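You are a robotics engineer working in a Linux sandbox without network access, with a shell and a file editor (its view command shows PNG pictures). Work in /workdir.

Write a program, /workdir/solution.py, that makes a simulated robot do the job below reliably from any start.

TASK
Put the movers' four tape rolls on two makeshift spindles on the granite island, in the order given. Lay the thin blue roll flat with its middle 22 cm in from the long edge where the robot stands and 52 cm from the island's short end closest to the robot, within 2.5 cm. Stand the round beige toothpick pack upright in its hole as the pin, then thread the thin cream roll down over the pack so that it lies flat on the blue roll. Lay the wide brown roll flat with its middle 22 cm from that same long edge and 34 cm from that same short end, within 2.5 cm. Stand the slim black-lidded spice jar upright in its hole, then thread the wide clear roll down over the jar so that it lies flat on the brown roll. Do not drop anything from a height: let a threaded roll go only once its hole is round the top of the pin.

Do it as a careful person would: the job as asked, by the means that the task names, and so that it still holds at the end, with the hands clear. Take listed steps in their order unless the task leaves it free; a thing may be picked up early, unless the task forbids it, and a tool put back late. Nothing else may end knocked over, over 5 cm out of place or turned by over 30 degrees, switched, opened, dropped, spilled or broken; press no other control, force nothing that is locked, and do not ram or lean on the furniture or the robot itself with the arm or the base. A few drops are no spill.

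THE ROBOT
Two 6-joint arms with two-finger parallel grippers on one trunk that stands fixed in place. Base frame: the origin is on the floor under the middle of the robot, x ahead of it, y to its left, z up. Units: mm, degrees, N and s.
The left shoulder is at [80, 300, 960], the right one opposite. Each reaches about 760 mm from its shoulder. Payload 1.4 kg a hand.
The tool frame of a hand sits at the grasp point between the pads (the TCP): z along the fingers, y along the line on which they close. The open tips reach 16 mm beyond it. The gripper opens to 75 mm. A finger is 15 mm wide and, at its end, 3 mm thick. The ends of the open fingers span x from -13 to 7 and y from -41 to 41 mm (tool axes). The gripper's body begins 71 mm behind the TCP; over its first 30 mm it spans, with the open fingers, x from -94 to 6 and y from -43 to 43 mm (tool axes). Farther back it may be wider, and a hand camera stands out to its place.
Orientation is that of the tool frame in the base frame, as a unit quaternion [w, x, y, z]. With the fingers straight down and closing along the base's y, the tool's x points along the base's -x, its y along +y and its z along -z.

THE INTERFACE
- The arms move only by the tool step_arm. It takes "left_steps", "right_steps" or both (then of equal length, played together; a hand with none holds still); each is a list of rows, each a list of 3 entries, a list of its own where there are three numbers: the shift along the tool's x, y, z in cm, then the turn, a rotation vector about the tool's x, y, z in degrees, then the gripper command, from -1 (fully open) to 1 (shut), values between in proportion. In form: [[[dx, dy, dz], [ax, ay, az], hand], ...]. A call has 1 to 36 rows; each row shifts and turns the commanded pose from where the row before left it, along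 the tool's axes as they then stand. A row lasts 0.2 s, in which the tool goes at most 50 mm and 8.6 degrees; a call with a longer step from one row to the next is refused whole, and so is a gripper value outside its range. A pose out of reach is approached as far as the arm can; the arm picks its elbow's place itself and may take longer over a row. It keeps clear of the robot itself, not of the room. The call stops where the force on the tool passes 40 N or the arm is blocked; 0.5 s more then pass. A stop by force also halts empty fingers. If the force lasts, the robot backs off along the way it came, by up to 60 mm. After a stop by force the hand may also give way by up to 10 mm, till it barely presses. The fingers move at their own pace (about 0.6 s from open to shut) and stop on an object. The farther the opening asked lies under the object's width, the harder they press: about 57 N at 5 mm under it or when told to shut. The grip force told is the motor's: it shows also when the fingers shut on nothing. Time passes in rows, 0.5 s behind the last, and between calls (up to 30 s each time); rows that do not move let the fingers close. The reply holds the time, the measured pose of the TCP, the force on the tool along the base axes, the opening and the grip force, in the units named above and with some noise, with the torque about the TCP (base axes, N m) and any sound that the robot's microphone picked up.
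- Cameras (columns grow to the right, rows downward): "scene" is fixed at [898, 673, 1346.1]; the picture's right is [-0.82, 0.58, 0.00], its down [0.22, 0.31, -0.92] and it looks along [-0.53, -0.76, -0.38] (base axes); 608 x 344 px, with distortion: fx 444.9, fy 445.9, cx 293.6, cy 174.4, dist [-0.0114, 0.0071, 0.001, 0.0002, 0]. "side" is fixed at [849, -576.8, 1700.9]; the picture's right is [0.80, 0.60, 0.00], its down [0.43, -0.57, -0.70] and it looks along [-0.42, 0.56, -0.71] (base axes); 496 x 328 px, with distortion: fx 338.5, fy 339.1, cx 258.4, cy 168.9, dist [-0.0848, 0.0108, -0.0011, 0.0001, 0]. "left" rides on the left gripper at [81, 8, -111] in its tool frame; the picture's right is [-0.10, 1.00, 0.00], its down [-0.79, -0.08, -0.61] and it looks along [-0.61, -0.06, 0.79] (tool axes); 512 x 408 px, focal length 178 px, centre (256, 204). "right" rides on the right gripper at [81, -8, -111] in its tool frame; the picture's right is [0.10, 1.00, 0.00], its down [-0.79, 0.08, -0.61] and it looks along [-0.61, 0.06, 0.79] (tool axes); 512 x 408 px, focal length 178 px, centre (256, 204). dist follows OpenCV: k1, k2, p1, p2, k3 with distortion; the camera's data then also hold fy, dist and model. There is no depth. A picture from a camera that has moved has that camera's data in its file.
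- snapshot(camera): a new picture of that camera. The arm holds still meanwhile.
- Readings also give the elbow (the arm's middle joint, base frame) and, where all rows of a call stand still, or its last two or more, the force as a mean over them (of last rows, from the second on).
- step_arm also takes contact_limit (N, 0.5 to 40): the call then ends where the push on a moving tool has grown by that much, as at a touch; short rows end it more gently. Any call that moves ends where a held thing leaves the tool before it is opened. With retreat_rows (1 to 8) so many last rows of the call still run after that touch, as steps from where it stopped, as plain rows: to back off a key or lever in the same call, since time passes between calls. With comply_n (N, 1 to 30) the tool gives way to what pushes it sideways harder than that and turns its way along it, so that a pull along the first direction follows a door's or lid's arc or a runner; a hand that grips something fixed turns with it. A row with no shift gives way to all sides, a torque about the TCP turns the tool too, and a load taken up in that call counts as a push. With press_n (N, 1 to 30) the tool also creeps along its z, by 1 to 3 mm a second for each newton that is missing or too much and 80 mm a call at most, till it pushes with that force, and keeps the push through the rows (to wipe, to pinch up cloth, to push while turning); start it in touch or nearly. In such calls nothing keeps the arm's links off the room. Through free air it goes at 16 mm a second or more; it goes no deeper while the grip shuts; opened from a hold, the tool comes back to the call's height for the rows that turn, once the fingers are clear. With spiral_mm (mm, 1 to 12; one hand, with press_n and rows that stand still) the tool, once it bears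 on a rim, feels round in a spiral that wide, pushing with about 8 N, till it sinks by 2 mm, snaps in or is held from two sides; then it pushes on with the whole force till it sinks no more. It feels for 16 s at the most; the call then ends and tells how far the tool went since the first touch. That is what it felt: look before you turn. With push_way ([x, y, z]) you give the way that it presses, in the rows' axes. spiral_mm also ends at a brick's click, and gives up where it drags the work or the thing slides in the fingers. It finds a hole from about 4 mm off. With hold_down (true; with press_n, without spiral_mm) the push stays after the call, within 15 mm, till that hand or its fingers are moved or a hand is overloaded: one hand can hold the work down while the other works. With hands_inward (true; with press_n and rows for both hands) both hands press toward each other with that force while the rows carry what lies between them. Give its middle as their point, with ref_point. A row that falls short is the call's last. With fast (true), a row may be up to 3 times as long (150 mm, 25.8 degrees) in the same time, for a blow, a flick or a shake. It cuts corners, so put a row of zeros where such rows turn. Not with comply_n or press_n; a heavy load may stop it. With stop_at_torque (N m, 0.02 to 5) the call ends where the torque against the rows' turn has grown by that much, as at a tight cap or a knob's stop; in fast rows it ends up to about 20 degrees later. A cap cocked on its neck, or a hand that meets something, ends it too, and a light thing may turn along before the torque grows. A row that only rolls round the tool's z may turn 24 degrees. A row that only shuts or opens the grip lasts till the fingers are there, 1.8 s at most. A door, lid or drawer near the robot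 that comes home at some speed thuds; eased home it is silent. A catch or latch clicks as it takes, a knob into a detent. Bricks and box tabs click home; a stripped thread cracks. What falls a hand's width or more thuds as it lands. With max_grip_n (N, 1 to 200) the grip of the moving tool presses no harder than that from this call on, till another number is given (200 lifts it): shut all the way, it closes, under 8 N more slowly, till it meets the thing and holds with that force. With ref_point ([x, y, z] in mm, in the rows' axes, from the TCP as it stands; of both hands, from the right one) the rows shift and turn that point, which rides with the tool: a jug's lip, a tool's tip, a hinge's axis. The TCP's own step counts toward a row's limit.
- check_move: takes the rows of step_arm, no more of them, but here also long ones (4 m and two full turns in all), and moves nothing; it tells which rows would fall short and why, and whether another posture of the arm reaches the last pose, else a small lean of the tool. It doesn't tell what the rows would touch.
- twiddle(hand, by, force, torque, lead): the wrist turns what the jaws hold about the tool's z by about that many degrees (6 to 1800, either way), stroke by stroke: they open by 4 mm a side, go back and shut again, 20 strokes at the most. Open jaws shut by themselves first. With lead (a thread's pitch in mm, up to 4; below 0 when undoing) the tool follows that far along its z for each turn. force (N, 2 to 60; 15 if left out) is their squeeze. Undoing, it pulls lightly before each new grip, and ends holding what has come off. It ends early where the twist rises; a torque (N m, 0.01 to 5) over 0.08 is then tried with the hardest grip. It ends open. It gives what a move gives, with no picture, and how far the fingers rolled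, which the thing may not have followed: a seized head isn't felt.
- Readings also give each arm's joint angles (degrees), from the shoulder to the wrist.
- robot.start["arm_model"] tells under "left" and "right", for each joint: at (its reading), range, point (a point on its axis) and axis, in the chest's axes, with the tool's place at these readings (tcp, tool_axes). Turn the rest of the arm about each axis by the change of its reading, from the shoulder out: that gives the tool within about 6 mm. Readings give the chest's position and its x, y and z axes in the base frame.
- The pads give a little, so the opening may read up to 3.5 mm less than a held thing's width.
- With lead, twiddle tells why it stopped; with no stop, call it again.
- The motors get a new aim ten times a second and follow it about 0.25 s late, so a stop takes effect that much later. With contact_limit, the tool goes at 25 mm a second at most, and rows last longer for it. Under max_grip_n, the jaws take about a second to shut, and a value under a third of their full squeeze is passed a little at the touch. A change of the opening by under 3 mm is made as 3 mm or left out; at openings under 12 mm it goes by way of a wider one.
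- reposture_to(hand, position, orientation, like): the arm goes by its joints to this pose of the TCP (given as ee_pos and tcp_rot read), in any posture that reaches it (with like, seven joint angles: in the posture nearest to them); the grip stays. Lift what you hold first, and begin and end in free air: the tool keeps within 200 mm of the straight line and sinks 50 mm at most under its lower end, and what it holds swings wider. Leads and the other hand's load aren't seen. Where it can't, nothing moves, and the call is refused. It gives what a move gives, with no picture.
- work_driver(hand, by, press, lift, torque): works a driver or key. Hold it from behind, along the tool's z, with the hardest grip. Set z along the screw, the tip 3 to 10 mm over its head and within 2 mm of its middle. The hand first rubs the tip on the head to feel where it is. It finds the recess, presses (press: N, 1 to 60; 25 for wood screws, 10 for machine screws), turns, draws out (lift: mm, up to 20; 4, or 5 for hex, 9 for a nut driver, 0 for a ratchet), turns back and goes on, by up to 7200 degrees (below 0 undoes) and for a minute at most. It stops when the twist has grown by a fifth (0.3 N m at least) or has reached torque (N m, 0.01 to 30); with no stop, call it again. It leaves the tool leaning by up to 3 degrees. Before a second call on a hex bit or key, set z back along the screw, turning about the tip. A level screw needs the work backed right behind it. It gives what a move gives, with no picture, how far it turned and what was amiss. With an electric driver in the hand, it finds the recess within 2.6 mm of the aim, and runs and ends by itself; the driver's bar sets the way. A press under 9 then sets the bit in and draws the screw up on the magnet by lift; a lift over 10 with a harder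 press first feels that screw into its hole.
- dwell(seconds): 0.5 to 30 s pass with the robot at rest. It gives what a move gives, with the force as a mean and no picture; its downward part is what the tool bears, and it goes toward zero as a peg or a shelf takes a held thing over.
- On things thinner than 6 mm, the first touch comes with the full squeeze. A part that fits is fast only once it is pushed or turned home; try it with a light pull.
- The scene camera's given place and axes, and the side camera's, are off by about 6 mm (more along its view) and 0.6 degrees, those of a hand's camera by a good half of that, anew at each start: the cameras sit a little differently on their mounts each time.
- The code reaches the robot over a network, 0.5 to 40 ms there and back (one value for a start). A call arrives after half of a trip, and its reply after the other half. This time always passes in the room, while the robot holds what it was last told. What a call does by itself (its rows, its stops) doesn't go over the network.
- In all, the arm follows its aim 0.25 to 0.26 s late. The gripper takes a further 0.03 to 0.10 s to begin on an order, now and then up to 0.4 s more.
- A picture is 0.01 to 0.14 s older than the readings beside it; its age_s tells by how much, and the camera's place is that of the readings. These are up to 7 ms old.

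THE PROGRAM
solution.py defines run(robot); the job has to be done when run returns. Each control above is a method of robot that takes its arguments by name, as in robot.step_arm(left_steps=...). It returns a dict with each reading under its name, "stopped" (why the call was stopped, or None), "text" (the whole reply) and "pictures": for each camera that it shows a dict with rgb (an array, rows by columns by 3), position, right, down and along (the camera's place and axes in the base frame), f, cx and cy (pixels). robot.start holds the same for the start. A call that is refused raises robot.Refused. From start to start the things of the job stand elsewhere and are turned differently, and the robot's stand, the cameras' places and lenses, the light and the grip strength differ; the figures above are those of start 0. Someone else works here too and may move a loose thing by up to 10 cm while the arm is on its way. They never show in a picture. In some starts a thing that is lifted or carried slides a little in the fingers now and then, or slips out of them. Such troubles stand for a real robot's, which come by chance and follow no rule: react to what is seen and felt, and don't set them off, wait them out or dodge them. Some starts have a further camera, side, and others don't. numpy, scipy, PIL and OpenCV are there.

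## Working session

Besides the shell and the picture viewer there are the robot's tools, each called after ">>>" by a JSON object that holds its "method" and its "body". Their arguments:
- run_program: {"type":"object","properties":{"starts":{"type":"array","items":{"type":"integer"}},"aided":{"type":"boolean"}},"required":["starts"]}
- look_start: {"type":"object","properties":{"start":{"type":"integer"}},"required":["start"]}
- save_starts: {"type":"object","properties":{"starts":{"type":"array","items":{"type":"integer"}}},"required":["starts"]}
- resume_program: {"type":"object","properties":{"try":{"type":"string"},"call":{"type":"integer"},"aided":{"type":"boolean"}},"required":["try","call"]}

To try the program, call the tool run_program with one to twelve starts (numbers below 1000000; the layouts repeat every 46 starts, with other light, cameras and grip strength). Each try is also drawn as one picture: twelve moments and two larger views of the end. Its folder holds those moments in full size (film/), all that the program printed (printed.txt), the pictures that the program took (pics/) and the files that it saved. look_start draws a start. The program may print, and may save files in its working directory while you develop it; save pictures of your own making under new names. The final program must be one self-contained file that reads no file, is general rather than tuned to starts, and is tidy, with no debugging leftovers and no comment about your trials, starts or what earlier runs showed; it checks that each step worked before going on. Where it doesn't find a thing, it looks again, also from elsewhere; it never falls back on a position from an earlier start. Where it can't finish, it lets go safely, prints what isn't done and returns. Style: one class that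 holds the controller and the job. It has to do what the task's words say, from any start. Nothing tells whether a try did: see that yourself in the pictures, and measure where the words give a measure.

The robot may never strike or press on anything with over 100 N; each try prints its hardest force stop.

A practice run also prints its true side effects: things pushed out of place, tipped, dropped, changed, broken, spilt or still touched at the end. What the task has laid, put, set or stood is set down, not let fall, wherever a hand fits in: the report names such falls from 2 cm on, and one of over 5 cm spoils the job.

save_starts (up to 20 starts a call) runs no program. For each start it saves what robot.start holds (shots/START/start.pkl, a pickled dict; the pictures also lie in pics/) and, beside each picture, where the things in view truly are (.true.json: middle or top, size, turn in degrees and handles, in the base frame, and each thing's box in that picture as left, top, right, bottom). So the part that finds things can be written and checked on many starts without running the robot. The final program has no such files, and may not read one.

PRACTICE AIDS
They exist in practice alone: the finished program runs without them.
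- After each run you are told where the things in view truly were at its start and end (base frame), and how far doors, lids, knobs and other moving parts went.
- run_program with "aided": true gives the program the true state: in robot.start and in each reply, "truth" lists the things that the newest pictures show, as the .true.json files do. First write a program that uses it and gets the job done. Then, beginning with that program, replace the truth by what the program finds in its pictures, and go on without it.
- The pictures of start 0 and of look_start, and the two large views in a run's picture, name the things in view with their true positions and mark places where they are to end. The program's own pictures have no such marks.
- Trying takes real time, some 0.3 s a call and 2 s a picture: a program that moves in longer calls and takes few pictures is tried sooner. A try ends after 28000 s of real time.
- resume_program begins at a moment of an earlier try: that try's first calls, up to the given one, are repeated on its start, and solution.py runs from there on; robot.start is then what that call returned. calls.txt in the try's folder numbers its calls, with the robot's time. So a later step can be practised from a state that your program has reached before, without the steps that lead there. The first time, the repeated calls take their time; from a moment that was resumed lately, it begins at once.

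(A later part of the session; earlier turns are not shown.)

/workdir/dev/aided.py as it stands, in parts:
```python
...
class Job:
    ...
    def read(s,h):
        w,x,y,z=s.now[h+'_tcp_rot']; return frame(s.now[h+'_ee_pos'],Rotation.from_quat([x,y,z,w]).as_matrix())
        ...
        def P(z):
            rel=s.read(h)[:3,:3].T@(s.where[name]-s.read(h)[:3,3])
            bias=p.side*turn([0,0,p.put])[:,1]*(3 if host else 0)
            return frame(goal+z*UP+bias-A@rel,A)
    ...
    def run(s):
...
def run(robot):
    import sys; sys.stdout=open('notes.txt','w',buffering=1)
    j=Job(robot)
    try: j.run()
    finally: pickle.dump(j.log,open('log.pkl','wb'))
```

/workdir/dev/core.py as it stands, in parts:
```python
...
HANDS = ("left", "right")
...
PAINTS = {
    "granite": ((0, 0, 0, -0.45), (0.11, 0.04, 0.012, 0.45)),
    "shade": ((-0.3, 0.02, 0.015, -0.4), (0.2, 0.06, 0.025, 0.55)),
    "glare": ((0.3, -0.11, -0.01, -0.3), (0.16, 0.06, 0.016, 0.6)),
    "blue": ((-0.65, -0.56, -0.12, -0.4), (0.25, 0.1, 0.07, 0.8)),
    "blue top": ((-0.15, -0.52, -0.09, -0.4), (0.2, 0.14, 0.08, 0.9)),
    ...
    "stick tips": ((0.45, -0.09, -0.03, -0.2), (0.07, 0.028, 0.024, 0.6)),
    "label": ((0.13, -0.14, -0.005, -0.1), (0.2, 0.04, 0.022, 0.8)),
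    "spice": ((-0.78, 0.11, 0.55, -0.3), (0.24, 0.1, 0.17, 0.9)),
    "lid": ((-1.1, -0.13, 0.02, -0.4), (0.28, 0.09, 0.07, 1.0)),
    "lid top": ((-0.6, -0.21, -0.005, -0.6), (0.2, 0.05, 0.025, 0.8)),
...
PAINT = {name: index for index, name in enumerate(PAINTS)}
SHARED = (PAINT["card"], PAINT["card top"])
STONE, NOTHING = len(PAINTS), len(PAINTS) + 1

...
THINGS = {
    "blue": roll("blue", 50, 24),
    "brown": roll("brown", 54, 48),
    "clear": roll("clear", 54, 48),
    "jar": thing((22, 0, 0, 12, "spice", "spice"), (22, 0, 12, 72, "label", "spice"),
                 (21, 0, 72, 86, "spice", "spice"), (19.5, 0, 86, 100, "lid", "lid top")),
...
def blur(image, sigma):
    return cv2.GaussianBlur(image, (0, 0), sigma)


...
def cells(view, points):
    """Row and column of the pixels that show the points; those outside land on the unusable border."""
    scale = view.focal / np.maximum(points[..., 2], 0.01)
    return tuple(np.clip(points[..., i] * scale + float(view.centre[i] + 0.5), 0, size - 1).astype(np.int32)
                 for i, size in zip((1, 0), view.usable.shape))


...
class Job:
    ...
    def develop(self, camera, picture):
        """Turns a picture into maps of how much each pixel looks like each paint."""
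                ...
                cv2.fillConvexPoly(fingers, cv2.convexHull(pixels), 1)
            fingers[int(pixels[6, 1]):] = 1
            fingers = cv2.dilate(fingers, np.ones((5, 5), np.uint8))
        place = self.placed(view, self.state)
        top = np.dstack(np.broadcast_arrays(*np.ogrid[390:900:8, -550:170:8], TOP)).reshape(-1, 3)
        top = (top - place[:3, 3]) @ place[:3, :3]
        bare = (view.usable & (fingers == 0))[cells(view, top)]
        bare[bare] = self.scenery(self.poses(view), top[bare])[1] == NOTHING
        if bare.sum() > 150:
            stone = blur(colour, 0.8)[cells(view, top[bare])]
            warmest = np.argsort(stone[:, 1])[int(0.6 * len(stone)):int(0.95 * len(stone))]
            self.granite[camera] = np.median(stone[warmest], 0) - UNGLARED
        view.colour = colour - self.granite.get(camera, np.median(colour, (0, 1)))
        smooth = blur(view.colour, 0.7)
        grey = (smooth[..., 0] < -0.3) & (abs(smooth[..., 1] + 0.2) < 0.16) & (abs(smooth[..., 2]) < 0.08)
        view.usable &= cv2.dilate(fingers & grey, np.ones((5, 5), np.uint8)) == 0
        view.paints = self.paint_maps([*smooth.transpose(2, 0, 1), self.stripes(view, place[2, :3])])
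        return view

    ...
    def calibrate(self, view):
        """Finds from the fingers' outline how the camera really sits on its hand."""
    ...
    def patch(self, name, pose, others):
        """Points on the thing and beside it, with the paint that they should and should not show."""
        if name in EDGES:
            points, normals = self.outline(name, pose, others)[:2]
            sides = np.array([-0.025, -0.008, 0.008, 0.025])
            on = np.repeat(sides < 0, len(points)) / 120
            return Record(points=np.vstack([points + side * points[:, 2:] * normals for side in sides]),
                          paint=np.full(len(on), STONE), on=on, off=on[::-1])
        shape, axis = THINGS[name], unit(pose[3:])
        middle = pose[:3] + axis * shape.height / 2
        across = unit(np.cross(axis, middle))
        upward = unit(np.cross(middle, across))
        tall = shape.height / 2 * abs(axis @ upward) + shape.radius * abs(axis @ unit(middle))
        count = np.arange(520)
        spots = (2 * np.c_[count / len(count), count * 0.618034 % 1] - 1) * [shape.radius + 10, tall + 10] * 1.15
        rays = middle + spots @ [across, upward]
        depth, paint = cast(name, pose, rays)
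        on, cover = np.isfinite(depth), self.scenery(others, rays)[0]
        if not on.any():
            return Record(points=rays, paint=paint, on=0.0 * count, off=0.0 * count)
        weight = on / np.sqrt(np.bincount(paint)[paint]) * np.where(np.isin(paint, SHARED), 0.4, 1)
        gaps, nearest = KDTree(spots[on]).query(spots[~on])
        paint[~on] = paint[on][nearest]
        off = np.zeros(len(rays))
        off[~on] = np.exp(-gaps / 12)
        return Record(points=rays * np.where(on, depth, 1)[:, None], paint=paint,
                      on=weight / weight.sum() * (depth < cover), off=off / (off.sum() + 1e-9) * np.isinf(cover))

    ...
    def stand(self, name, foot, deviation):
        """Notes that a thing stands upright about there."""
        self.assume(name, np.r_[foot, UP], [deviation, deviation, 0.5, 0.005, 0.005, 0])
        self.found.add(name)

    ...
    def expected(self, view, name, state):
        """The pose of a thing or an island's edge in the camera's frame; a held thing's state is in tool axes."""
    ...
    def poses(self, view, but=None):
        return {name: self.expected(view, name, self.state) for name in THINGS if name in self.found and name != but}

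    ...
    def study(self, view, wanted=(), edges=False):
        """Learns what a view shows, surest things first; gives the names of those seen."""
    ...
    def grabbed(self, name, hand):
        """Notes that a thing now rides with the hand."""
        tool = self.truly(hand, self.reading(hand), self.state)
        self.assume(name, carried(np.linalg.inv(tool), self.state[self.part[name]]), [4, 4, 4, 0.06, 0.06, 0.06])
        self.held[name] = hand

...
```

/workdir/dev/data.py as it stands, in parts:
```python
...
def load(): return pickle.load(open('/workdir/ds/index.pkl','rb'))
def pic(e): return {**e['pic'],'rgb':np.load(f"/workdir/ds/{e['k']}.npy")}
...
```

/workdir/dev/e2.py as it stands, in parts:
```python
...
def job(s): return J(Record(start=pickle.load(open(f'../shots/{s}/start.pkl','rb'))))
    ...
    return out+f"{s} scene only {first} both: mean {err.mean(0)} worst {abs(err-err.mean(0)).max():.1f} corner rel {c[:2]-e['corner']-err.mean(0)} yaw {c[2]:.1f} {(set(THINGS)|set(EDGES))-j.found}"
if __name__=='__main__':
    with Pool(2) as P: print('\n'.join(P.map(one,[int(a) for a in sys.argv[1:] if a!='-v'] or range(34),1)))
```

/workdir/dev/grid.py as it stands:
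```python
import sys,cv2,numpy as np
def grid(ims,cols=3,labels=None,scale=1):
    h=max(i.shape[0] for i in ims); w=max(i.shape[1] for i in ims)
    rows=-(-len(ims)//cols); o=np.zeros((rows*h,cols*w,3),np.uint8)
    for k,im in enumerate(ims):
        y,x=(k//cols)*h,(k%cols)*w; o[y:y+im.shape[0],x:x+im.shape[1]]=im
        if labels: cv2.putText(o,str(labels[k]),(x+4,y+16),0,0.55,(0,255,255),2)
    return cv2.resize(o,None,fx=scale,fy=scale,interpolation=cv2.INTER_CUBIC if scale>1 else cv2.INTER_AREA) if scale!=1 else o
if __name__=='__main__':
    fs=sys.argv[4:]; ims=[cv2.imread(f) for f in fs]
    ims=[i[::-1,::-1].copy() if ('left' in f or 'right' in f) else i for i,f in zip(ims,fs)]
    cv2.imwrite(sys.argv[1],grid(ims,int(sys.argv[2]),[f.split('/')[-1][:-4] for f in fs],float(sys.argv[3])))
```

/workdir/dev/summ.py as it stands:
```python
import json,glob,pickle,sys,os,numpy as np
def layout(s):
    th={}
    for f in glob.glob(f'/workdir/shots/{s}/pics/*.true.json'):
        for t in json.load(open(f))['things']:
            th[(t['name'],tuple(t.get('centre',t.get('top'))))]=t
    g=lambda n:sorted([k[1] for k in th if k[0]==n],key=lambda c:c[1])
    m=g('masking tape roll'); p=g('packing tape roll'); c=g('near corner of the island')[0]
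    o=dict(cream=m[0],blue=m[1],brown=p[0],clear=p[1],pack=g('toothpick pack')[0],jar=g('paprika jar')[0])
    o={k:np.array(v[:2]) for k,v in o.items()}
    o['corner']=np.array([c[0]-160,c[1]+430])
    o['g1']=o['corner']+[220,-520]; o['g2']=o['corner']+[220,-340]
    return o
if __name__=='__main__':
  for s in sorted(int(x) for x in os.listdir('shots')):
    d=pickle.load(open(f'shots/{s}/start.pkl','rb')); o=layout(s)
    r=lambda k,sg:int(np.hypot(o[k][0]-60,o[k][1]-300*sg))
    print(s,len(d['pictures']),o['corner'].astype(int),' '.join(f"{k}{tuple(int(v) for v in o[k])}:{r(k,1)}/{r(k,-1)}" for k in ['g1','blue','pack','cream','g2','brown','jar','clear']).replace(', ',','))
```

View /workdir/view/a.png

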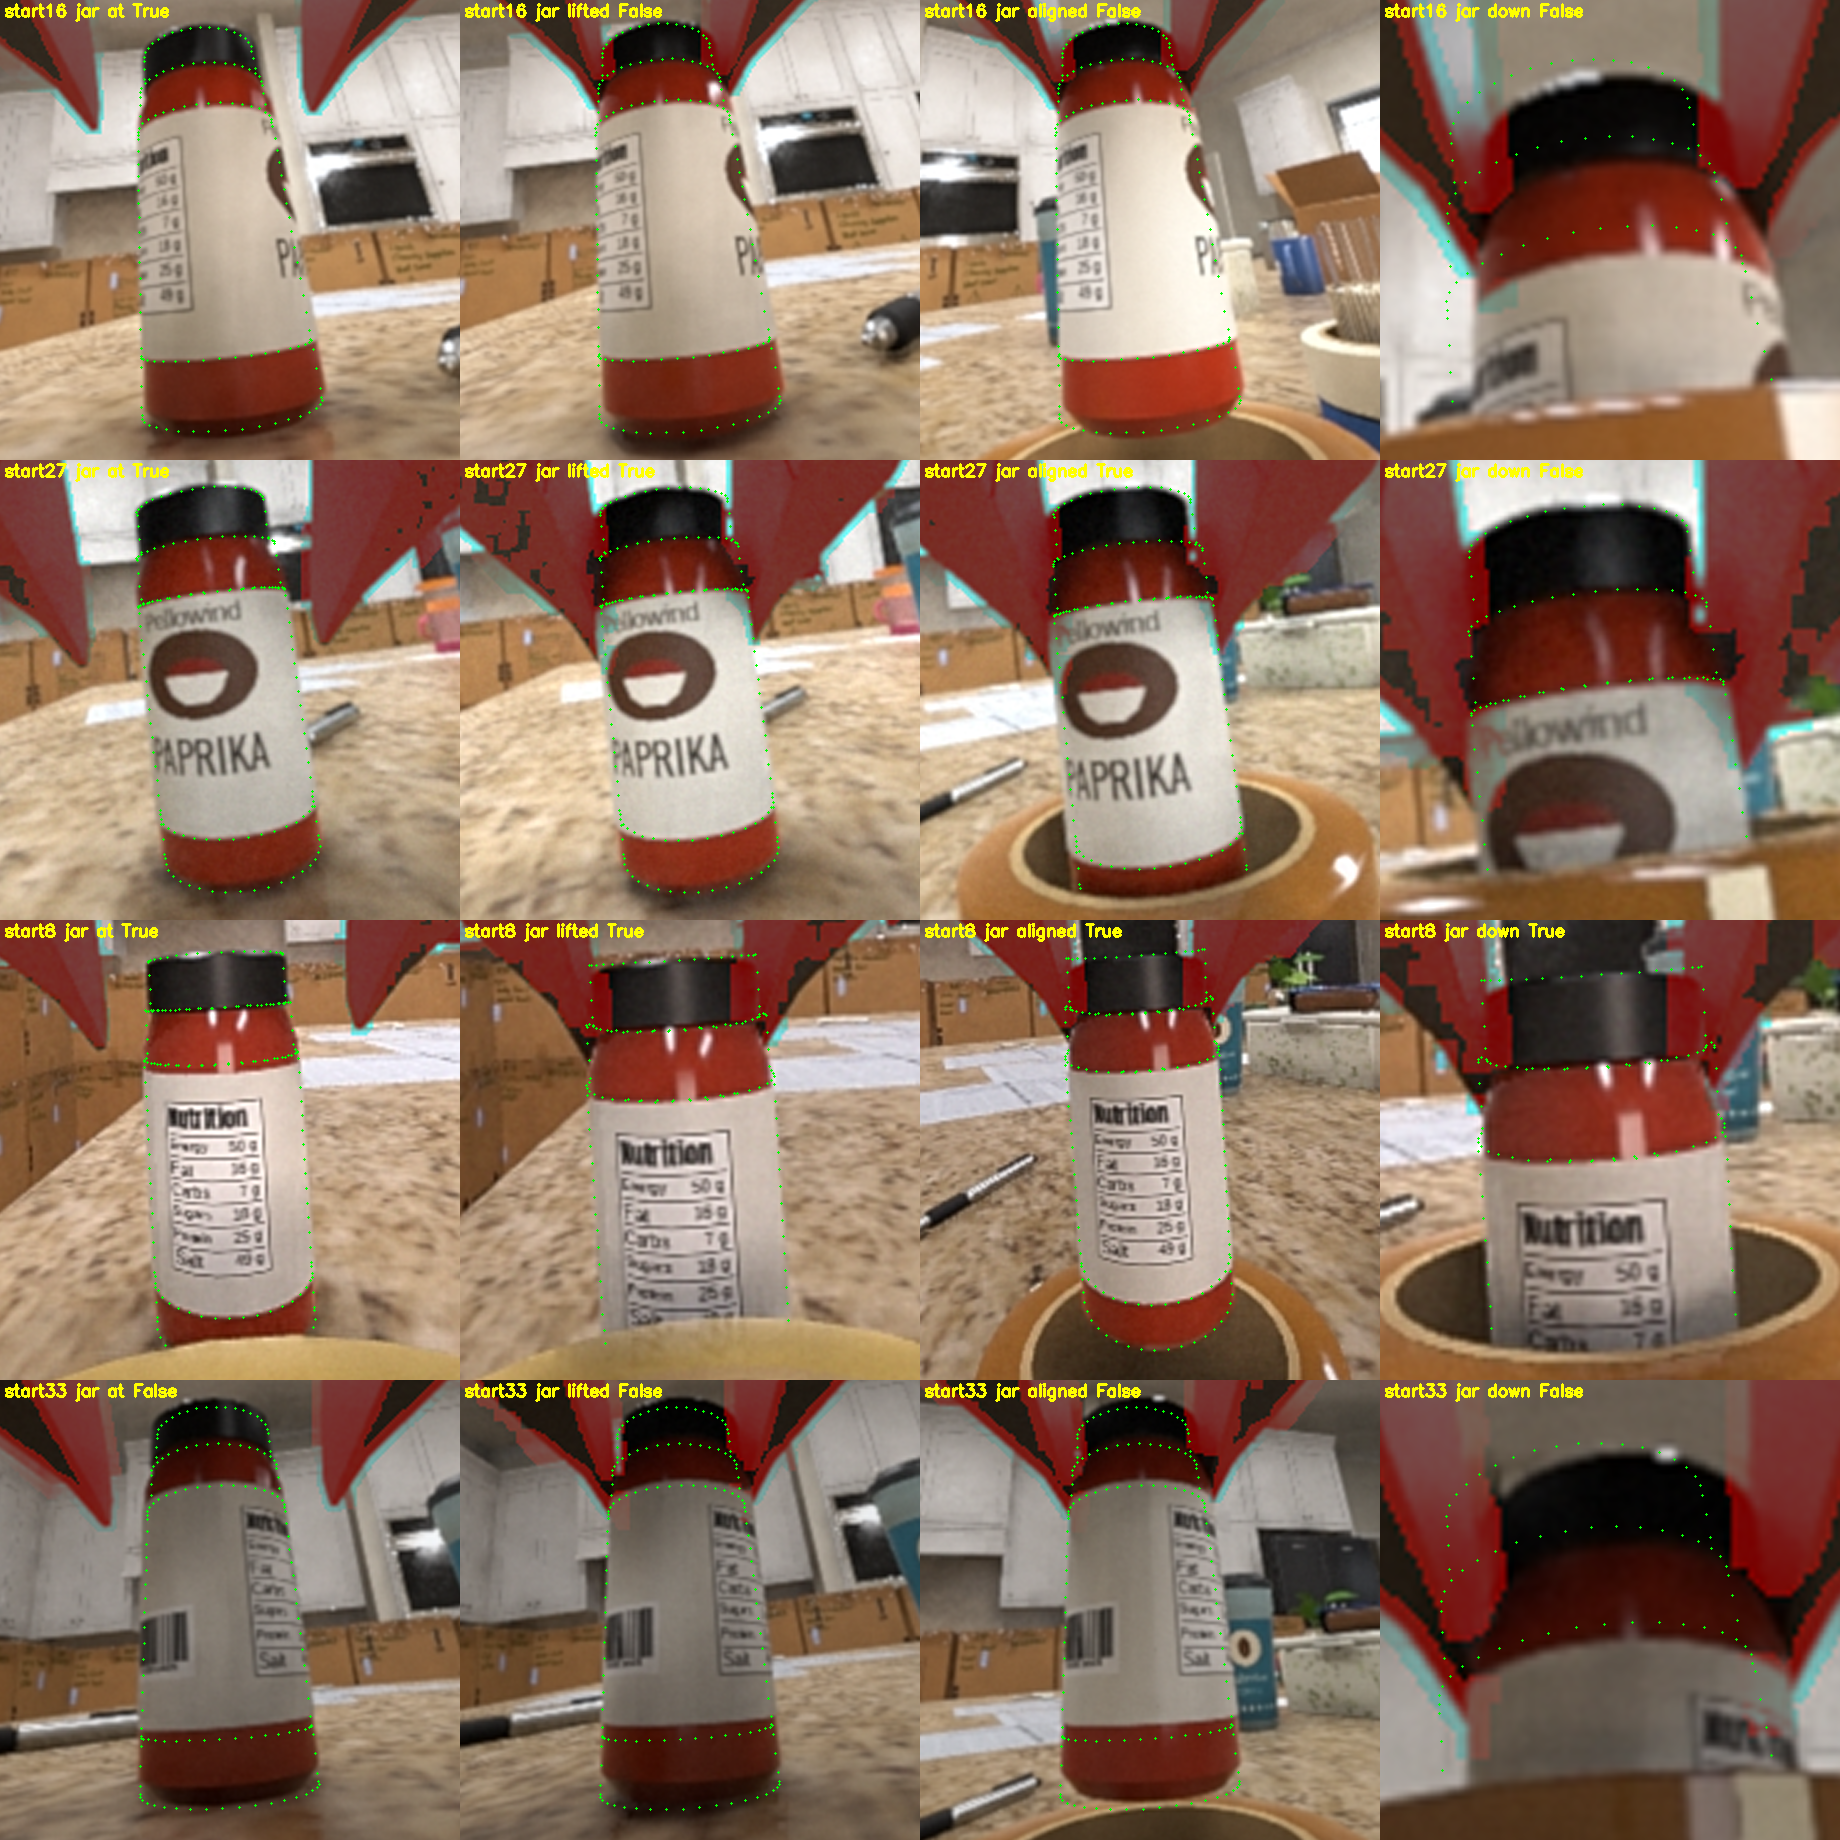

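```bash
cd /workdir/dev; export OMP_NUM_THREADS=1; cat > e8.py <<'EOF'
from e2 import *
REST={'cream':938,'clear':962}
names=list(PAINTS)
def one(run):
    E=[e for e in D if e['run']==run]; s=E[0]['start']; j=job(s); out=[]; cal=set()
    for e in E:
        j.now=e['state']; j.txt=''; h=e['cam']; tag=e['tag']; n=tag.split()[0]
        if tag.endswith('shut'): j.grabbed(n,h)
        if tag.endswith('open'):
            p=j.pose(n); del j.held[n]; j.stand(n,np.r_[p[:2],REST.get(n,914)],5)
        v=j.develop(h,pic(e))
        if h in HANDS and h not in cal and tag=='survey': j.calibrate(v); cal.add(h); v=j.develop(h,pic(e))
        seen=j.study(v,[k for k in THINGS if k not in j.found]+([n] if n in THINGS and h in HANDS else []),tag in('survey','end'))
        if h in HANDS and n=='jar':
            pose=j.expected(v,n,j.state); p=j.patch(n,pose,j.poses(v,n)); c=cells(v,p.points); ok=(p.on>0)&v.usable[c]
            line=f"{run[4:]} {tag:12s} g{np.round(j.granite[h]*100).astype(int)}"
            for k in ('label','spice','lid'):
                m=ok&(p.paint==PAINT[k])
                if m.sum()>3: line+=f" {k} {(np.median(blur(v.colour,.7)[c][m],0)*100).astype(int)} {v.paints[PAINT[k]][c][m].mean():.2f}"
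            out.append(line)
    return out
if __name__=='__main__':
    with Pool(2) as P: print('\n'.join(sum(P.map(one,sys.argv[1].split(','),1),[])))
EOF
python3 e8.py 007_start16,007_start27,007_start8,007_start33,007_start6,006_start4
python3 - <<'EOF'
from data import *
import cv2
from grid import grid
D=load(); E=[e for e in D if e['run']=='007_start27' and e['tag'] in('brown done','jar far','jar near','jar at')]
cv2.imwrite('../view/a.png',grid([pic(e)['rgb'][::-1,::-1,::-1].copy() for e in E],2,[e['tag'] for e in E]))
EOF
```

```text
start16 jar far      g[523  19   3] label [ 5 -7  0] 0.53 spice [-81   8  70] 0.59 lid [-107  -12    3] 0.66
start16 jar near     g[525  19   3] label [ 0 -7  0] 0.54 spice [-110   16   60] 0.42 lid [-106  -14    0] 0.87
start16 jar at       g[519  19   3] label [ 0 -8  0] 0.65 spice [-116   20   62] 0.33 lid [-147  -15    0] 0.64
start16 jar shut     g[524  19   3] label [ 0 -8  0] 0.64 spice [-121   19   61] 0.28 lid [-209  -13    2] 0.21
start16 jar lifted   g[521  19   3] label [ 0 -8  0] 0.62 spice [-122   22   61] 0.28 lid [-201  -14    0] 0.29
start16 jar over     g[530  18   3] label [ 17 -11  -1] 0.82 spice [-98  26  70] 0.32 lid [-227  -14    2] 0.19
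start16 jar aligned  g[525  18   3] label [ 16 -10  -1] 0.80 spice [-97  26  70] 0.31 lid [-224  -14    2] 0.18
start16 jar down     g[528  16   3] label [-18  -7   0] 0.29 spice [-160   20   73] 0.06 lid [-224   -8    0] 0.12
start16 jar open     g[533  16   3] label [-23  -6   0] 0.22 spice [-149   25   75] 0.08 lid [-203   -9    0] 0.23
start16 jar done     g[525  18   3] label [-8 -8  0] 0.50 spice [-88  10  71] 0.59 lid [-113  -11    1] 0.62
start27 jar far      g[482  33   1] label [ 21 -14   0] 0.47 spice [ 36 -24   0] 0.00 lid [ 39 -26   0] 0.05
start27 jar near     g[422  47   8] label [ 81 -29  -6] 0.08 spice [ 82 -29  -6] 0.00 lid [ 85 -39  -7] 0.01
start27 jar at       g[512  19   1] label [  5 -13   0] 0.68 spice [-110   17   68] 0.42 lid [-144  -19    0] 0.54
start27 jar shut     g[536  16   0] label [ -6 -10   0] 0.56 spice [-140   23   69] 0.19 lid [-227  -15    0] 0.20
start27 jar lifted   g[531  19   2] label [  4 -12  -1] 0.70 spice [-127   22   68] 0.28 lid [-208  -17    0] 0.26
start27 jar over     g[519  18   2] label [  6 -12  -1] 0.66 spice [-120   27   66] 0.22 lid [-206  -18    0] 0.28
start27 jar aligned  g[521  19   2] label [  3 -12  -1] 0.68 spice [-149   26   65] 0.11 lid [-208  -18   -2] 0.28
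start27 jar down     g[526  17   2] label [-35  -9   0] 0.42 spice [-156   22   71] 0.07 lid [-218  -16   -1] 0.21
start27 jar open     g[515  17   3] label [-42  -8   0] 0.39 spice [-153   23   73] 0.11 lid [-188  -16    0] 0.33
start27 jar done     g[513  21   2] label [-26 -12   0] 0.48 spice [-83   4  68] 0.67 lid [-108  -15    0] 0.68
start8 jar far      g[507  19   5] label [  8 -12   0] 0.80 spice [-85  13  65] 0.62 lid [-122  -10    2] 0.81
start8 jar near     g[518  18   5] label [  3 -11   0] 0.78 spice [-98   9  66] 0.66 lid [-130  -11    2] 0.73
start8 jar at       g[520  19   5] label [  3 -14   0] 0.86 spice [-96  13  69] 0.52 lid [-131  -14    1] 0.71
start8 jar shut     g[509  19   6] label [  5 -13   0] 0.86 spice [-92  11  65] 0.53 lid [-129  -16    2] 0.75
start8 jar lifted   g[510  19   5] label [  4 -13   0] 0.83 spice [-88  10  73] 0.67 lid [-125  -13    2] 0.69
start8 jar over     g[504  20   6] label [ 20 -14   0] 0.85 spice [-89   9  67] 0.58 lid [-118  -16    0] 0.67
start8 jar aligned  g[498  20   6] label [ 19 -14   0] 0.85 spice [-87   8  66] 0.60 lid [-118  -16    0] 0.75
start8 jar down     g[517  18   5] label [-16 -11   0] 0.62 spice [-93   6  65] 0.62 lid [-128  -13    1] 0.70
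start8 jar open     g[508  18   5] label [-22 -11   0] 0.54 spice [-99   8  68] 0.55 lid [-135  -12    1] 0.66
start8 jar done     g[506  20   6] label [-10 -13   0] 0.71 spice [-84  12  70] 0.67 lid [-118  -11    2] 0.75
start33 jar far      g[494  20   3] label [  2 -13  -1] 0.85 spice [-86  10  64] 0.57 lid [-114  -14    0] 0.76
start33 jar near     g[498  18   3] label [-18  -8   0] 0.52 spice [-119   16   58] 0.39 lid [-125  -15    0] 0.84
start33 jar at       g[500  17   3] label [-18  -9   0] 0.58 spice [-130   17   57] 0.22 lid [-172  -12    1] 0.34
start33 jar shut     g[501  17   3] label [-16  -9   0] 0.57 spice [-130   16   57] 0.21 lid [-227  -10    0] 0.01
start33 jar lifted   g[495  18   2] label [-18  -9   0] 0.63 spice [-147   14   56] 0.16 lid [-216  -13    1] 0.03
start33 jar over     g[507  20   1] label [ -9 -11   0] 0.73 spice [-111   15   66] 0.33 lid [-211  -16    3] 0.05
start33 jar aligned  g[502  20   1] label [ -9 -11   0] 0.74 spice [-111   13   68] 0.32 lid [-211  -15    1] 0.04
start33 jar down     g[515  17   1] label [-58  -5   2] 0.10 spice [-191   11   85] 0.00 lid [-226  -14    3] 0.16
start33 jar open     g[514  17   1] label [-60  -6   2] 0.09 spice [-178   18   81] 0.01 lid [-221  -12    1] 0.15
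start33 jar done     g[499  24   4] label [-24 -13  -1] 0.71 spice [-92   0  64] 0.58 lid [-119  -17    0] 0.77
start6 jar far      g[489  24   2] label [  9 -13  -1] 0.84 spice [-87  10  63] 0.64 lid [-116  -13    0] 0.76
start6 jar near     g[500  21   0] label [ -3 -11   0] 0.77 spice [-113   14   61] 0.36 lid [-126  -15    0] 0.80
start6 jar at       g[498  24   2] label [-15 -13  -2] 0.80 spice [-141   18   62] 0.18 lid [-180  -17    1] 0.25
start6 jar shut     g[497  24   2] label [-12 -13  -2] 0.81 spice [-144   16   60] 0.17 lid [-223  -16    0] 0.02
start6 jar lifted   g[493  21   1] label [-11 -10  -1] 0.64 spice [-154   15   59] 0.16 lid [-221  -16    4] 0.02
start6 jar over     g[496  22   0] label [  0 -12   0] 0.79 spice [-115   21   71] 0.27 lid [-213  -17    1] 0.06
start6 jar aligned  g[504  22   0] label [  0 -12   0] 0.80 spice [-113   21   70] 0.29 lid [-221  -17    1] 0.04
start6 jar down     g[492  19   1] label [-35  -6   0] 0.22 spice [-167   16   82] 0.01 lid [-220  -16    0] 0.05
start6 jar open     g[499  18   0] label [-38  -5   0] 0.18 spice [-157   26   78] 0.08 lid [-195  -11    0] 0.29
start6 jar done     g[505  24   1] label [-21 -12  -1] 0.69 spice [-95   4  64] 0.56 lid [-122  -15    0] 0.76
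start4 jar far      g[484  22   7] label [  3 -15   0] 0.80 spice [-91   9  63] 0.59 lid [-117  -16    1] 0.82
start4 jar near     g[480  21   8] label [ -5 -12   0] 0.78 spice [-110   13   61] 0.52 lid [-118  -16    1] 0.78
start4 jar at       g[486  20   7] label [-20 -13   0] 0.77 spice [-138   17   67] 0.19 lid [-162  -17    0] 0.47
start4 jar shut     g[494  20   6] label [-18 -13   0] 0.81 spice [-148   16   68] 0.16 lid [-219  -18    0] 0.09
start4 jar lifted   g[485  21   7] label [ -6 -14   0] 0.85 spice [-144   15   68] 0.26 lid [-212  -18    0] 0.10
start4 jar over     g[479  22   7] label [  0 -14   0] 0.86 spice [-120   16   73] 0.31 lid [-206  -21    0] 0.16
start4 jar aligned  g[485  22   7] label [ -1 -14   0] 0.86 spice [-122   18   74] 0.29 lid [-211  -19    0] 0.18
start4 jar down     g[496  19   5] label [-40 -12   1] 0.47 spice [-168    8   84] 0.04 lid [-222  -18    2] 0.09
start4 jar open     g[493  19   5] label [-43 -12   2] 0.45 spice [-160   15   81] 0.05 lid [-199  -16    2] 0.16
start4 jar done     g[480  24   9] label [-17 -15  -1] 0.66 spice [-86   0  63] 0.65 lid [-120  -18    0] 0.75
```

View /workdir/view/a.png

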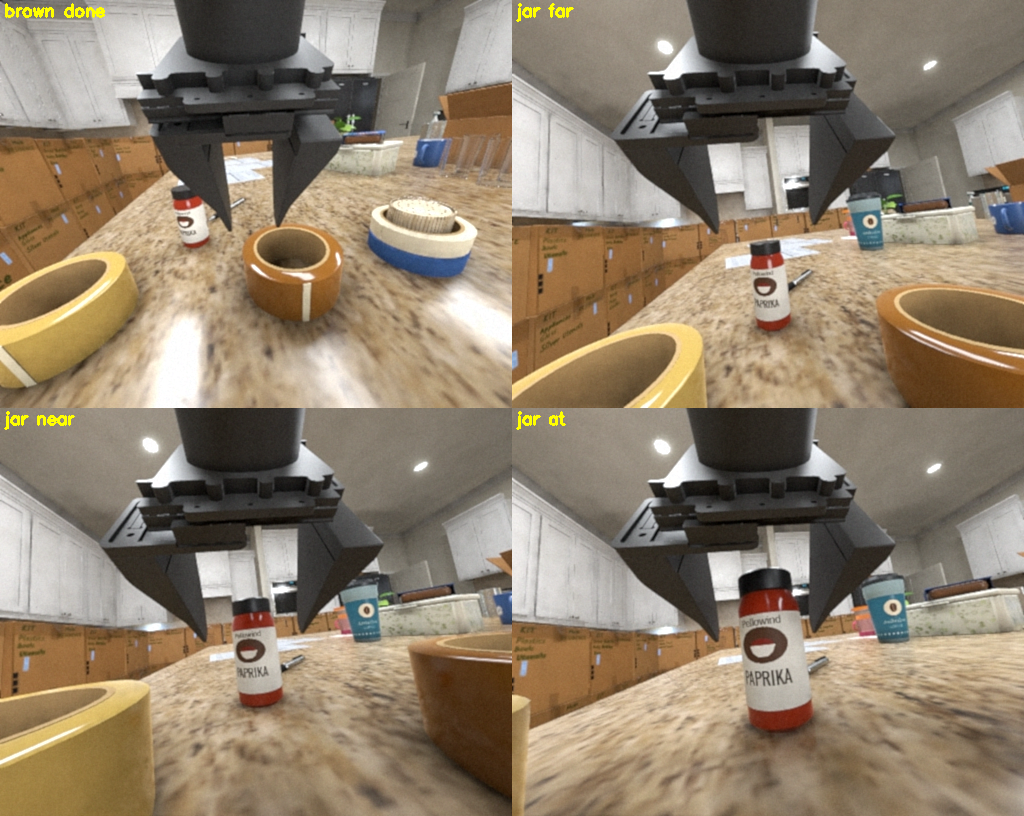

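```bash
cd /workdir/src; export OMP_NUM_THREADS=1; python3 - <<'EOF'
s=open('head.py').read()
s=s.replace('''"label": ((0.13, -0.14, -0.005, -0.1), (0.2, 0.04, 0.022, 0.8)),
    "spice": ((-0.78, 0.11, 0.55, -0.3), (0.24, 0.1, 0.17, 0.9)),
    "lid": ((-1.1, -0.13, 0.02, -0.4), (0.28, 0.09, 0.07, 1.0)),''','''"label": ((0.05, -0.13, -0.005, -0.1), (0.26, 0.04, 0.02, 0.8)),
    "spice": ((-1.05, 0.13, 0.6, -0.3), (0.42, 0.1, 0.17, 0.9)),
    "lid": ((-1.45, -0.14, 0.02, -0.4), (0.5, 0.07, 0.055, 1.0)),''')
s=s.replace('''SHARED = (PAINT["card"], PAINT["card top"])
''','''TELLING = np.array([0.4 if name.startswith(("card", "label", "lid")) else 1 for name in PAINTS] + [0, 0])
''')
open('head.py','w').write(s)
s=open('see.py').read()
s=s.replace('''np.where(np.isin(paint, SHARED), 0.4, 1)''','''TELLING[paint]''')
s=s.replace('''off[~on] = np.exp(-gaps / 12)''','''off[~on] = np.exp(-gaps / 12) * TELLING[paint[~on]]''')
s=s.replace('''        if bare.sum() > 150:
            stone = blur(colour, 0.8)[cells(view, top[bare])]
            warmest''','''        stone = blur(colour, 0.8)[cells(view, top[bare])]
        if camera in self.granite:
            stone = stone[abs(stone[:, 1] - self.granite[camera][1] + 0.03) < 0.13]
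        if len(stone) > 150:
            warmest''')
open('see.py','w').write(s)
EOF
cat head.py init.py see.py know.py > ../dev/core.py; cd ../dev; sed -i 's/out.append(line+\x27 |\x27/out.append(line+f" H{j.state[j.part[h]]}"+\x27 |\x27/' e5.py; time python3 e5.py; python3 e2.py; grep "jar \|brown done" ../ds/007_start27.txt | cut -c1-240
```

```text
survey         seen 14/14 mean[ 1.4 -3.5  0. ] max[ 3.7 12.6  0. ] tilt 0
blue far       seen 7/7 mean[-0.3 -0.7 -0. ] max[0.9 1.2 0.1] tilt 0
blue near      seen 7/7 mean[-0.3 -0.9 -0. ] max[1.  1.6 0.2] tilt 0
blue at        seen 7/7 mean[-0.5 -0.9 -0.1] max[1.1 2.  0.2] tilt 0
blue shut      seen 7/7 mean[-0.6 -1.4 -0.1] max[1.6 3.1 0.5] tilt 1
blue lifted    seen 7/7 mean[-0.7 -1.3 -0.1] max[2.3 3.4 1. ] tilt 1
blue over      seen 7/7 mean[ 0.1 -0.1 -0.1] max[2.1 2.2 2.4] tilt 1
blue aligned   seen 7/7 mean[ 0.  -0.2 -0.4] max[2.  1.8 2.2] tilt 1
blue down      seen 7/7 mean[ 0.1 -0.2 -0.3] max[1.2 2.  0.7] tilt 1
blue open      seen 7/7 mean[-0.7 -0.3 -0. ] max[2.9 2.2 0.1] tilt 0
blue done      seen 7/7 mean[-0.4 -0.5 -0. ] max[1.7 1.5 0.1] tilt 0
pack far       seen 7/7 mean[ 0.3 -1.   0.2] max[0.9 1.8 0.4] tilt 0
pack near      seen 7/7 mean[ 0.3 -1.1  0.3] max[0.8 1.7 0.5] tilt 0
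pack at        seen 7/7 mean[ 0.1 -1.1  0.3] max[0.5 1.7 0.4] tilt 0
pack shut      seen 7/7 mean[-0.7 -0.5  1.2] max[1.1 1.  3.8] tilt 2
pack lifted    seen 7/7 mean[-1.3 -0.9  1.1] max[2.6 2.2 4.3] tilt 2
pack over      seen 7/7 mean[-2.  -0.9  1.5] max[4.  1.7 5.4] tilt 2
pack aligned   seen 7/7 mean[-2.1 -1.   1.5] max[4.7 2.3 5.2] tilt 1
pack down      seen 7/7 mean[-1.2 -0.4  1.5] max[3.1 2.  4.6] tilt 2
pack open      seen 7/7 mean[-0.2 -1.   0.2] max[1.6 3.1 0.6] tilt 0
pack done      seen 7/7 mean[-0.5 -1.1  0.1] max[2.1 2.6 0.4] tilt 0
cream far      seen 7/7 mean[ 0.1 -1.6  0. ] max[0.8 2.3 0.1] tilt 0
cream near     seen 7/7 mean[ 0.1 -1.6  0. ] max[1.1 2.3 0.2] tilt 0
cream at       seen 7/7 mean[ 0.2 -1.6 -0. ] max[1.2 2.2 0.2] tilt 0
cream shut     seen 7/7 mean[ 0.8 -0.6 -0.2] max[2.3 2.3 0.9] tilt 1
cream lifted   seen 7/7 mean[ 0.3 -0.7 -0.1] max[2.8 1.8 1.3] tilt 1
cream over     seen 7/7 mean[ 0.1  0.2 -0.2] max[2.3 1.5 3. ] tilt 1
cream aligned  seen 7/7 mean[ 0.4 -0.1  0.2] max[2.6 1.6 1.8] tilt 1
cream down     seen 7/7 mean[-0.3  0.2  0.6] max[2.3 2.  2.4] tilt 1
cream open     seen 7/7 mean[-0.  -1.1  0.1] max[0.4 2.7 0.1] tilt 0
cream done     seen 7/7 mean[-0.1 -1.3  0.2] max[0.4 3.1 0.2] tilt 0
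brown far      seen 7/7 mean[-1.   0.8 -0.2] max[2.  2.7 0.4] tilt 0
brown near     seen 7/7 mean[-1.1  0.8 -0.2] max[2.  2.9 0.4] tilt 0
brown at       seen 7/7 mean[-1.   0.8 -0.2] max[1.9 2.8 0.3] tilt 0
brown shut     seen 7/7 mean[-0.7  1.3 -0.5] max[1.8 3.3 1. ] tilt 1
brown lifted   seen 7/7 mean[-1.1  1.4 -0.2] max[2.1 3.1 0.8] tilt 1
brown over     seen 7/7 mean[-0.4  0.8 -0.1] max[2.  2.2 1.5] tilt 1
brown aligned  seen 7/7 mean[-0.3  1.1 -0.1] max[1.3 2.1 1.2] tilt 1
brown down     seen 7/7 mean[ 0.4  1.  -0.4] max[1.5 4.  1.3] tilt 1
brown open     seen 7/7 mean[ 0.3  0.7 -0.1] max[1.2 2.9 0.1] tilt 0
brown done     seen 7/7 mean[ 0.3  0.7 -0.1] max[0.8 2.1 0.2] tilt 0
jar far        seen 7/7 mean[1.4 0.6 0.2] max[2.1 2.2 0.4] tilt 0
jar near       seen 7/7 mean[1.6 0.8 0.2] max[2.3 2.5 0.4] tilt 0
jar at         seen 7/7 mean[1.6 0.8 0.2] max[2.7 2.5 0.3] tilt 0
jar shut       seen 7/7 mean[ 1.8 -0.2  0.9] max[4.3 1.7 2. ] tilt 6
jar lifted     seen 7/7 mean[-1.6 -0.6  1.7] max[6.6 3.7 3. ] tilt 3
jar over       seen 7/7 mean[-0.3 -0.2  0.8] max[5.1 2.5 2.4] tilt 4
jar aligned    seen 7/7 mean[ 0.9 -0.3  1.2] max[3.4 1.7 2.9] tilt 4
jar down       seen 4/7 mean[ 1.6 -0.4  1.2] max[4.1 2.5 2.6] tilt 6
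jar open       seen 6/7 mean[ 0.2 -0.2 -0.1] max[2.4 2.8 0.2] tilt 0
jar done       seen 7/7 mean[-0.9  0.4 -0.1] max[2.4 2.  0.3] tilt 0
clear far      seen 7/7 mean[0.4 1.  0. ] max[1.3 3.4 0.3] tilt 1
clear near     seen 7/7 mean[0.5 1.  0. ] max[1.5 3.3 0.3] tilt 1
clear at       seen 7/7 mean[0.7 1.1 0. ] max[1.7 3.3 0.3] tilt 1
clear shut     seen 7/7 mean[ 1.4  1.  -0.1] max[3.2 5.  0.8] tilt 1
clear lifted   seen 7/7 mean[-0.2  0.7 -0.2] max[2.1 5.9 3.5] tilt 1
clear over     seen 7/7 mean[-0.2 -0.1 -0.3] max[2.4 3.2 1.9] tilt 1
clear aligned  seen 7/7 mean[ 0.5 -0.3 -0.1] max[2.3 2.8 0.9] tilt 1
clear down     seen 7/7 mean[ 1.  -0.3  0.9] max[2.7 2.7 1.4] tilt 1
clear open     seen 7/7 mean[ 1.7 -0.9  0.1] max[4.  2.7 0.3] tilt 0
clear done     seen 7/7 mean[ 0.4 -0.1  0.2] max[1.6 1.4 0.3] tilt 0
end            seen 14/14 mean[ 1.1 -2.1  0. ] max[2.7 4.2 0. ] tilt 0
0 scene only (array([   4.2, -214.3]), {'short end'}) both: mean [-1.5 -3.9] worst 1.4 corner rel [  4.9 -12. ] yaw 0.1 set()
1 scene only (array([ 6.1, -4.5]), set()) both: mean [-10.1   3.9] worst 2.6 corner rel [ 4.3 -3.9] yaw 0.1 set()
2 scene only (array([-0.9, -0.9]), set()) both: mean [-4.1  9.8] worst 3.5 corner rel [ 1.5 -3.4] yaw -0.0 set()
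3 scene only (array([ 4.8, -3.3]), set()) both: mean [-2.2  1.1] worst 1.5 corner rel [ 5.8 -4.7] yaw -0.1 set()
4 scene only (array([ 3.5, -0.4]), set()) both: mean [-5.8  6.5] worst 1.5 corner rel [ 4.  -8.8] yaw -0.0 set()
5 scene only (array([4.1, 1.8]), set()) both: mean [-3.   8.6] worst 5.2 corner rel [ 3.8 -0.8] yaw 0.1 set()
6 scene only (array([  -2.4, -168.6]), {'short end', 'cream'}) both: mean [ -1.2 -12.6] worst 3.6 corner rel [-1.8 -1.3] yaw 0.1 set()
7 scene only (array([ 3.8, -2.6]), set()) both: mean [ 3.  -0.4] worst 1.8 corner rel [ 1.6 -1. ] yaw 0.0 set()
8 scene only (array([ 2.4, -0.5]), set()) both: mean [-4.5 15.2] worst 3.5 corner rel [ 3.3 -2.7] yaw 0.0 set()
9 scene only (array([ 3.8, -7.1]), set()) both: mean [0.2 2.2] worst 2.9 corner rel [ 2.8 -5.9] yaw 0.0 set()
10 scene only (array([-0.4, -4.7]), set()) both: mean [-7.7 -0.3] worst 2.1 corner rel [ 0.9 -6.2] yaw -0.0 set()
11 scene only (array([-3.1, -3.4]), set()) both: mean [-4.2  9.3] worst 3.3 corner rel [ 0.3 -3.4] yaw -0.0 set()
12 scene only (array([ 3.6, -6.8]), set()) both: mean [-3.1  9.8] worst 1.7 corner rel [ 3.  -5.1] yaw 0.0 set()
13 scene only (array([ 1.5, -2. ]), set()) both: mean [-7.4  1.8] worst 1.9 corner rel [ 4.8 -2.5] yaw -0.0 set()
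14 scene only (array([ 0.7, -0.9]), set()) both: mean [-4.9 -4.5] worst 3.7 corner rel [ 1.5 -1.7] yaw -0.0 set()
15 scene only (array([3.7, 0.9]), set()) both: mean [-3.9 -0.8] worst 1.5 corner rel [ 4.7 -3.5] yaw -0.1 set()
16 scene only (array([0.4, 6.1]), {'cream'}) both: mean [-15.6 -10.5] worst 1.8 corner rel [ 2.5 -4.5] yaw -0.0 set()
17 scene only (array([1.9, 1.3]), set()) both: mean [2.8 1.5] worst 2.8 corner rel [ 2.2 -1.3] yaw -0.1 set()
18 scene only (array([   3. , -118.4]), {'short end'}) both: mean [ 1.9 -0.4] worst 1.4 corner rel [  4.2 -11.6] yaw 0.0 set()
19 scene only (array([ 3.8, -7.4]), set()) both: mean [-6.6  2.6] worst 2.6 corner rel [ 4.8 -5.9] yaw 0.0 set()
20 scene only (array([ 2.1, -6.1]), set()) both: mean [1.4 3.9] worst 2.3 corner rel [ 1. -5.] yaw 0.1 set()
21 scene only (array([ 2.7, -3.1]), set()) both: mean [-3.4  8.7] worst 2.7 corner rel [ 5.5 -4.8] yaw -0.1 set()
22 scene only (array([ 4.2, -6.3]), set()) both: mean [-6.3  3.9] worst 3.0 corner rel [ 4.2 -5.2] yaw 0.0 set()
23 scene only (array([ 2.7, -3.4]), set()) both: mean [-10.2   0.1] worst 1.9 corner rel [ 1.  -4.9] yaw -0.0 set()
24 scene only (array([3.5, 1.5]), {'cream'}) both: mean [-4.8  0.6] worst 1.2 corner rel [ 3.4 -2. ] yaw 0.1 set()
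25 scene only (array([   5.5, -217.9]), {'short end'}) both: mean [ 1.2 -5.7] worst 1.4 corner rel [ 3.5 -7.6] yaw 0.1 set()
26 scene only (array([   2.1, -229. ]), {'short end'}) both: mean [-4.9 -0.5] worst 3.6 corner rel [ 0.6 -3.2] yaw -0.1 set()
27 scene only (array([   3. , -211.3]), {'short end'}) both: mean [ -5.8 -10.3] worst 2.0 corner rel [3.3 4.2] yaw -0.1 set()
28 scene only (array([ 3.5, -1.1]), set()) both: mean [-6.3  4.7] worst 3.4 corner rel [ 3.  -2.2] yaw 0.1 set()
29 scene only (array([3.8, 1.8]), set()) both: mean [-3.7  4. ] worst 1.9 corner rel [ 4.2 -0.8] yaw -0.0 set()
30 scene only (array([ -21.6, -152.3]), {'long edge', 'short end', 'pack', 'cream'}) both: mean [-2.5  3.7] worst 1.4 corner rel [   3.  -133.6] yaw 0.0 {'short end'}
31 scene only (array([ 3.3, -3.5]), set()) both: mean [-2.1 -0.4] worst 2.2 corner rel [ 4.5 -4.8] yaw 0.1 set()
32 scene only (array([ 3.1, -6.2]), set()) both: mean [-11.5   9.8] worst 3.1 corner rel [ 2.7 -3.9] yaw 0.0 set()
33 scene only (array([   2.2, -206.6]), {'short end'}) both: mean [ 1.1 -9.5] worst 1.8 corner rel [ 2.8 -8.8] yaw 0.1 set()
le brown done     abs[ 1.8 -4.3] corner[-0.4  1.8] brown[-0.2  0.8 -0.1] tilt 0/0 H[ 6.6  3.3 12.9 -0.   1.3  2.3] | brown:0.14/0.10/-1! clear:0.46/0.17/-1! cream:0.22/0.11/-1! blue-0.02/0.05/-1! pack:0.01/0.08/-1! jar:0.10/0.22/-1! brown:0
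le jar far        abs[ 1.9 -4.3] corner[-0.4  1.9] jar[2.  1.4 0.4] tilt 0/0 H[  1.1  -0.1 -17.3  -0.    4.5   2.4] | jar:0.13/0.20/-1! brown:0.42/0.20/-1! clear- cream- pack- blue- jar:0.57/0.52/6 brown:0.67/0.62/2 clear:0.57/0.63/3 cream-
le jar near       abs[ 1.9 -4.2] corner[-0.4  1.8] jar[2.3 1.2 0.4] tilt 0/0 H[  1.6  -0.1 -19.   -0.2   4.4   2.2] | clear:0.50/0.56/2 jar:0.53/0.48/1 brown:0.29/0.51/0 cream- pack- blue-
le jar at         abs[ 1.9 -4.3] corner[-0.3  1.9] jar[2.7 1.2 0.3] tilt 0/0 H[  0.4   0.4 -19.9  -0.1   4.8   2.2] | jar:0.51/0.52/6 clear- cream- brown- pack- blue-
le jar shut       abs[ 1.7 -5.1] corner[-0.1  2.7] jar[ 4.3 -0.   1.3] tilt 4/0 H[  0.4   0.3 -19.7  -0.1   4.8   2.2] | jar:0.45/0.55/2 clear- cream- brown- pack- blue- clear- cream- brown- pack- blue-
le jar lifted     abs[ 1.7 -5.1] corner[-0.1  2.7] jar[1.2 0.2 1.9] tilt 1/4 H[  0.4   0.3 -19.1  -0.1   4.8   2.2] | jar:0.50/0.54/0 clear- brown- cream- pack- blue- clear- brown- cream- pack- blue-
le jar over       abs[ 1.7 -5. ] corner[-0.1  2.6] jar[ 0.5 -1.3  0.1] tilt 1/5 H[  1.5   4.6 -19.2  -0.    4.1   2.3] | brown:0.62/0.40/0 cream:0.74/0.65/2 jar:0.41/0.56/0 blue:0.69/0.58/1 pack:0.45/0.64/1 clear-
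le jar aligned    abs[ 1.7 -4.9] corner[-0.1  2.5] jar[-0.  -1.4  1.3] tilt 1/5 H[  2.3   5.  -18.7  -0.    4.4   2.3] | brown:0.66/0.53/1 cream:0.75/0.66/1 blue:0.71/0.60/1 jar:0.38/0.60/0 pack:0.49/0.61/1 clear-
sc jar aligned    abs[ 1.6 -4.6] corner[0.1 2. ] jar[-1.5 -0.8  1.5] tilt 3/5 H[ 5.8 14.6  6.1  0.  -0.1  0.2] | clear:0.85/0.69/0 brown:0.76/0.60/1 cream:0.73/0.76/0 blue:0.63/0.63/0 jar:0.38/0.44/4 pack:0.51/0.63/2
le jar down       abs[ 1.5 -4.2] corner[0.1 1.6] jar[ 2.5 -1.5  0.6] tilt 1/1 H[  3.4   4.9 -18.6  -0.3   4.5   2.5] | brown:0.54/0.45/1 cream:0.54/0.65/3 blue:0.72/0.56/0 jar:0.32/0.64/0 pack:0.31/0.58/3 clear-
le jar open       abs[ 1.6 -4.8] corner[0.1 2. ] jar[-0.  -0.6 -0. ] tilt 0/0 H[  3.7   4.3 -18.4  -0.3   4.6   2.5] | brown:0.54/0.50/0 cream:0.53/0.71/1 blue:0.71/0.56/1 jar:0.34/0.71/1 pack:0.34/0.62/2 clear-
le jar done       abs[ 1.6 -4.6] corner[0.3 1.9] jar[-0.3 -0.5 -0.1] tilt 0/0 H[  3.5   3.2 -17.3  -0.3   4.6   2.5] | brown:0.67/0.56/1 cream:0.75/0.67/1 blue:0.70/0.53/0 jar:0.51/0.50/0 clear:0.54/0.66/0 pack:0.24/0.63/-1!
real	1m31.098s
user	2m58.073s
sys	0m1.122s
```

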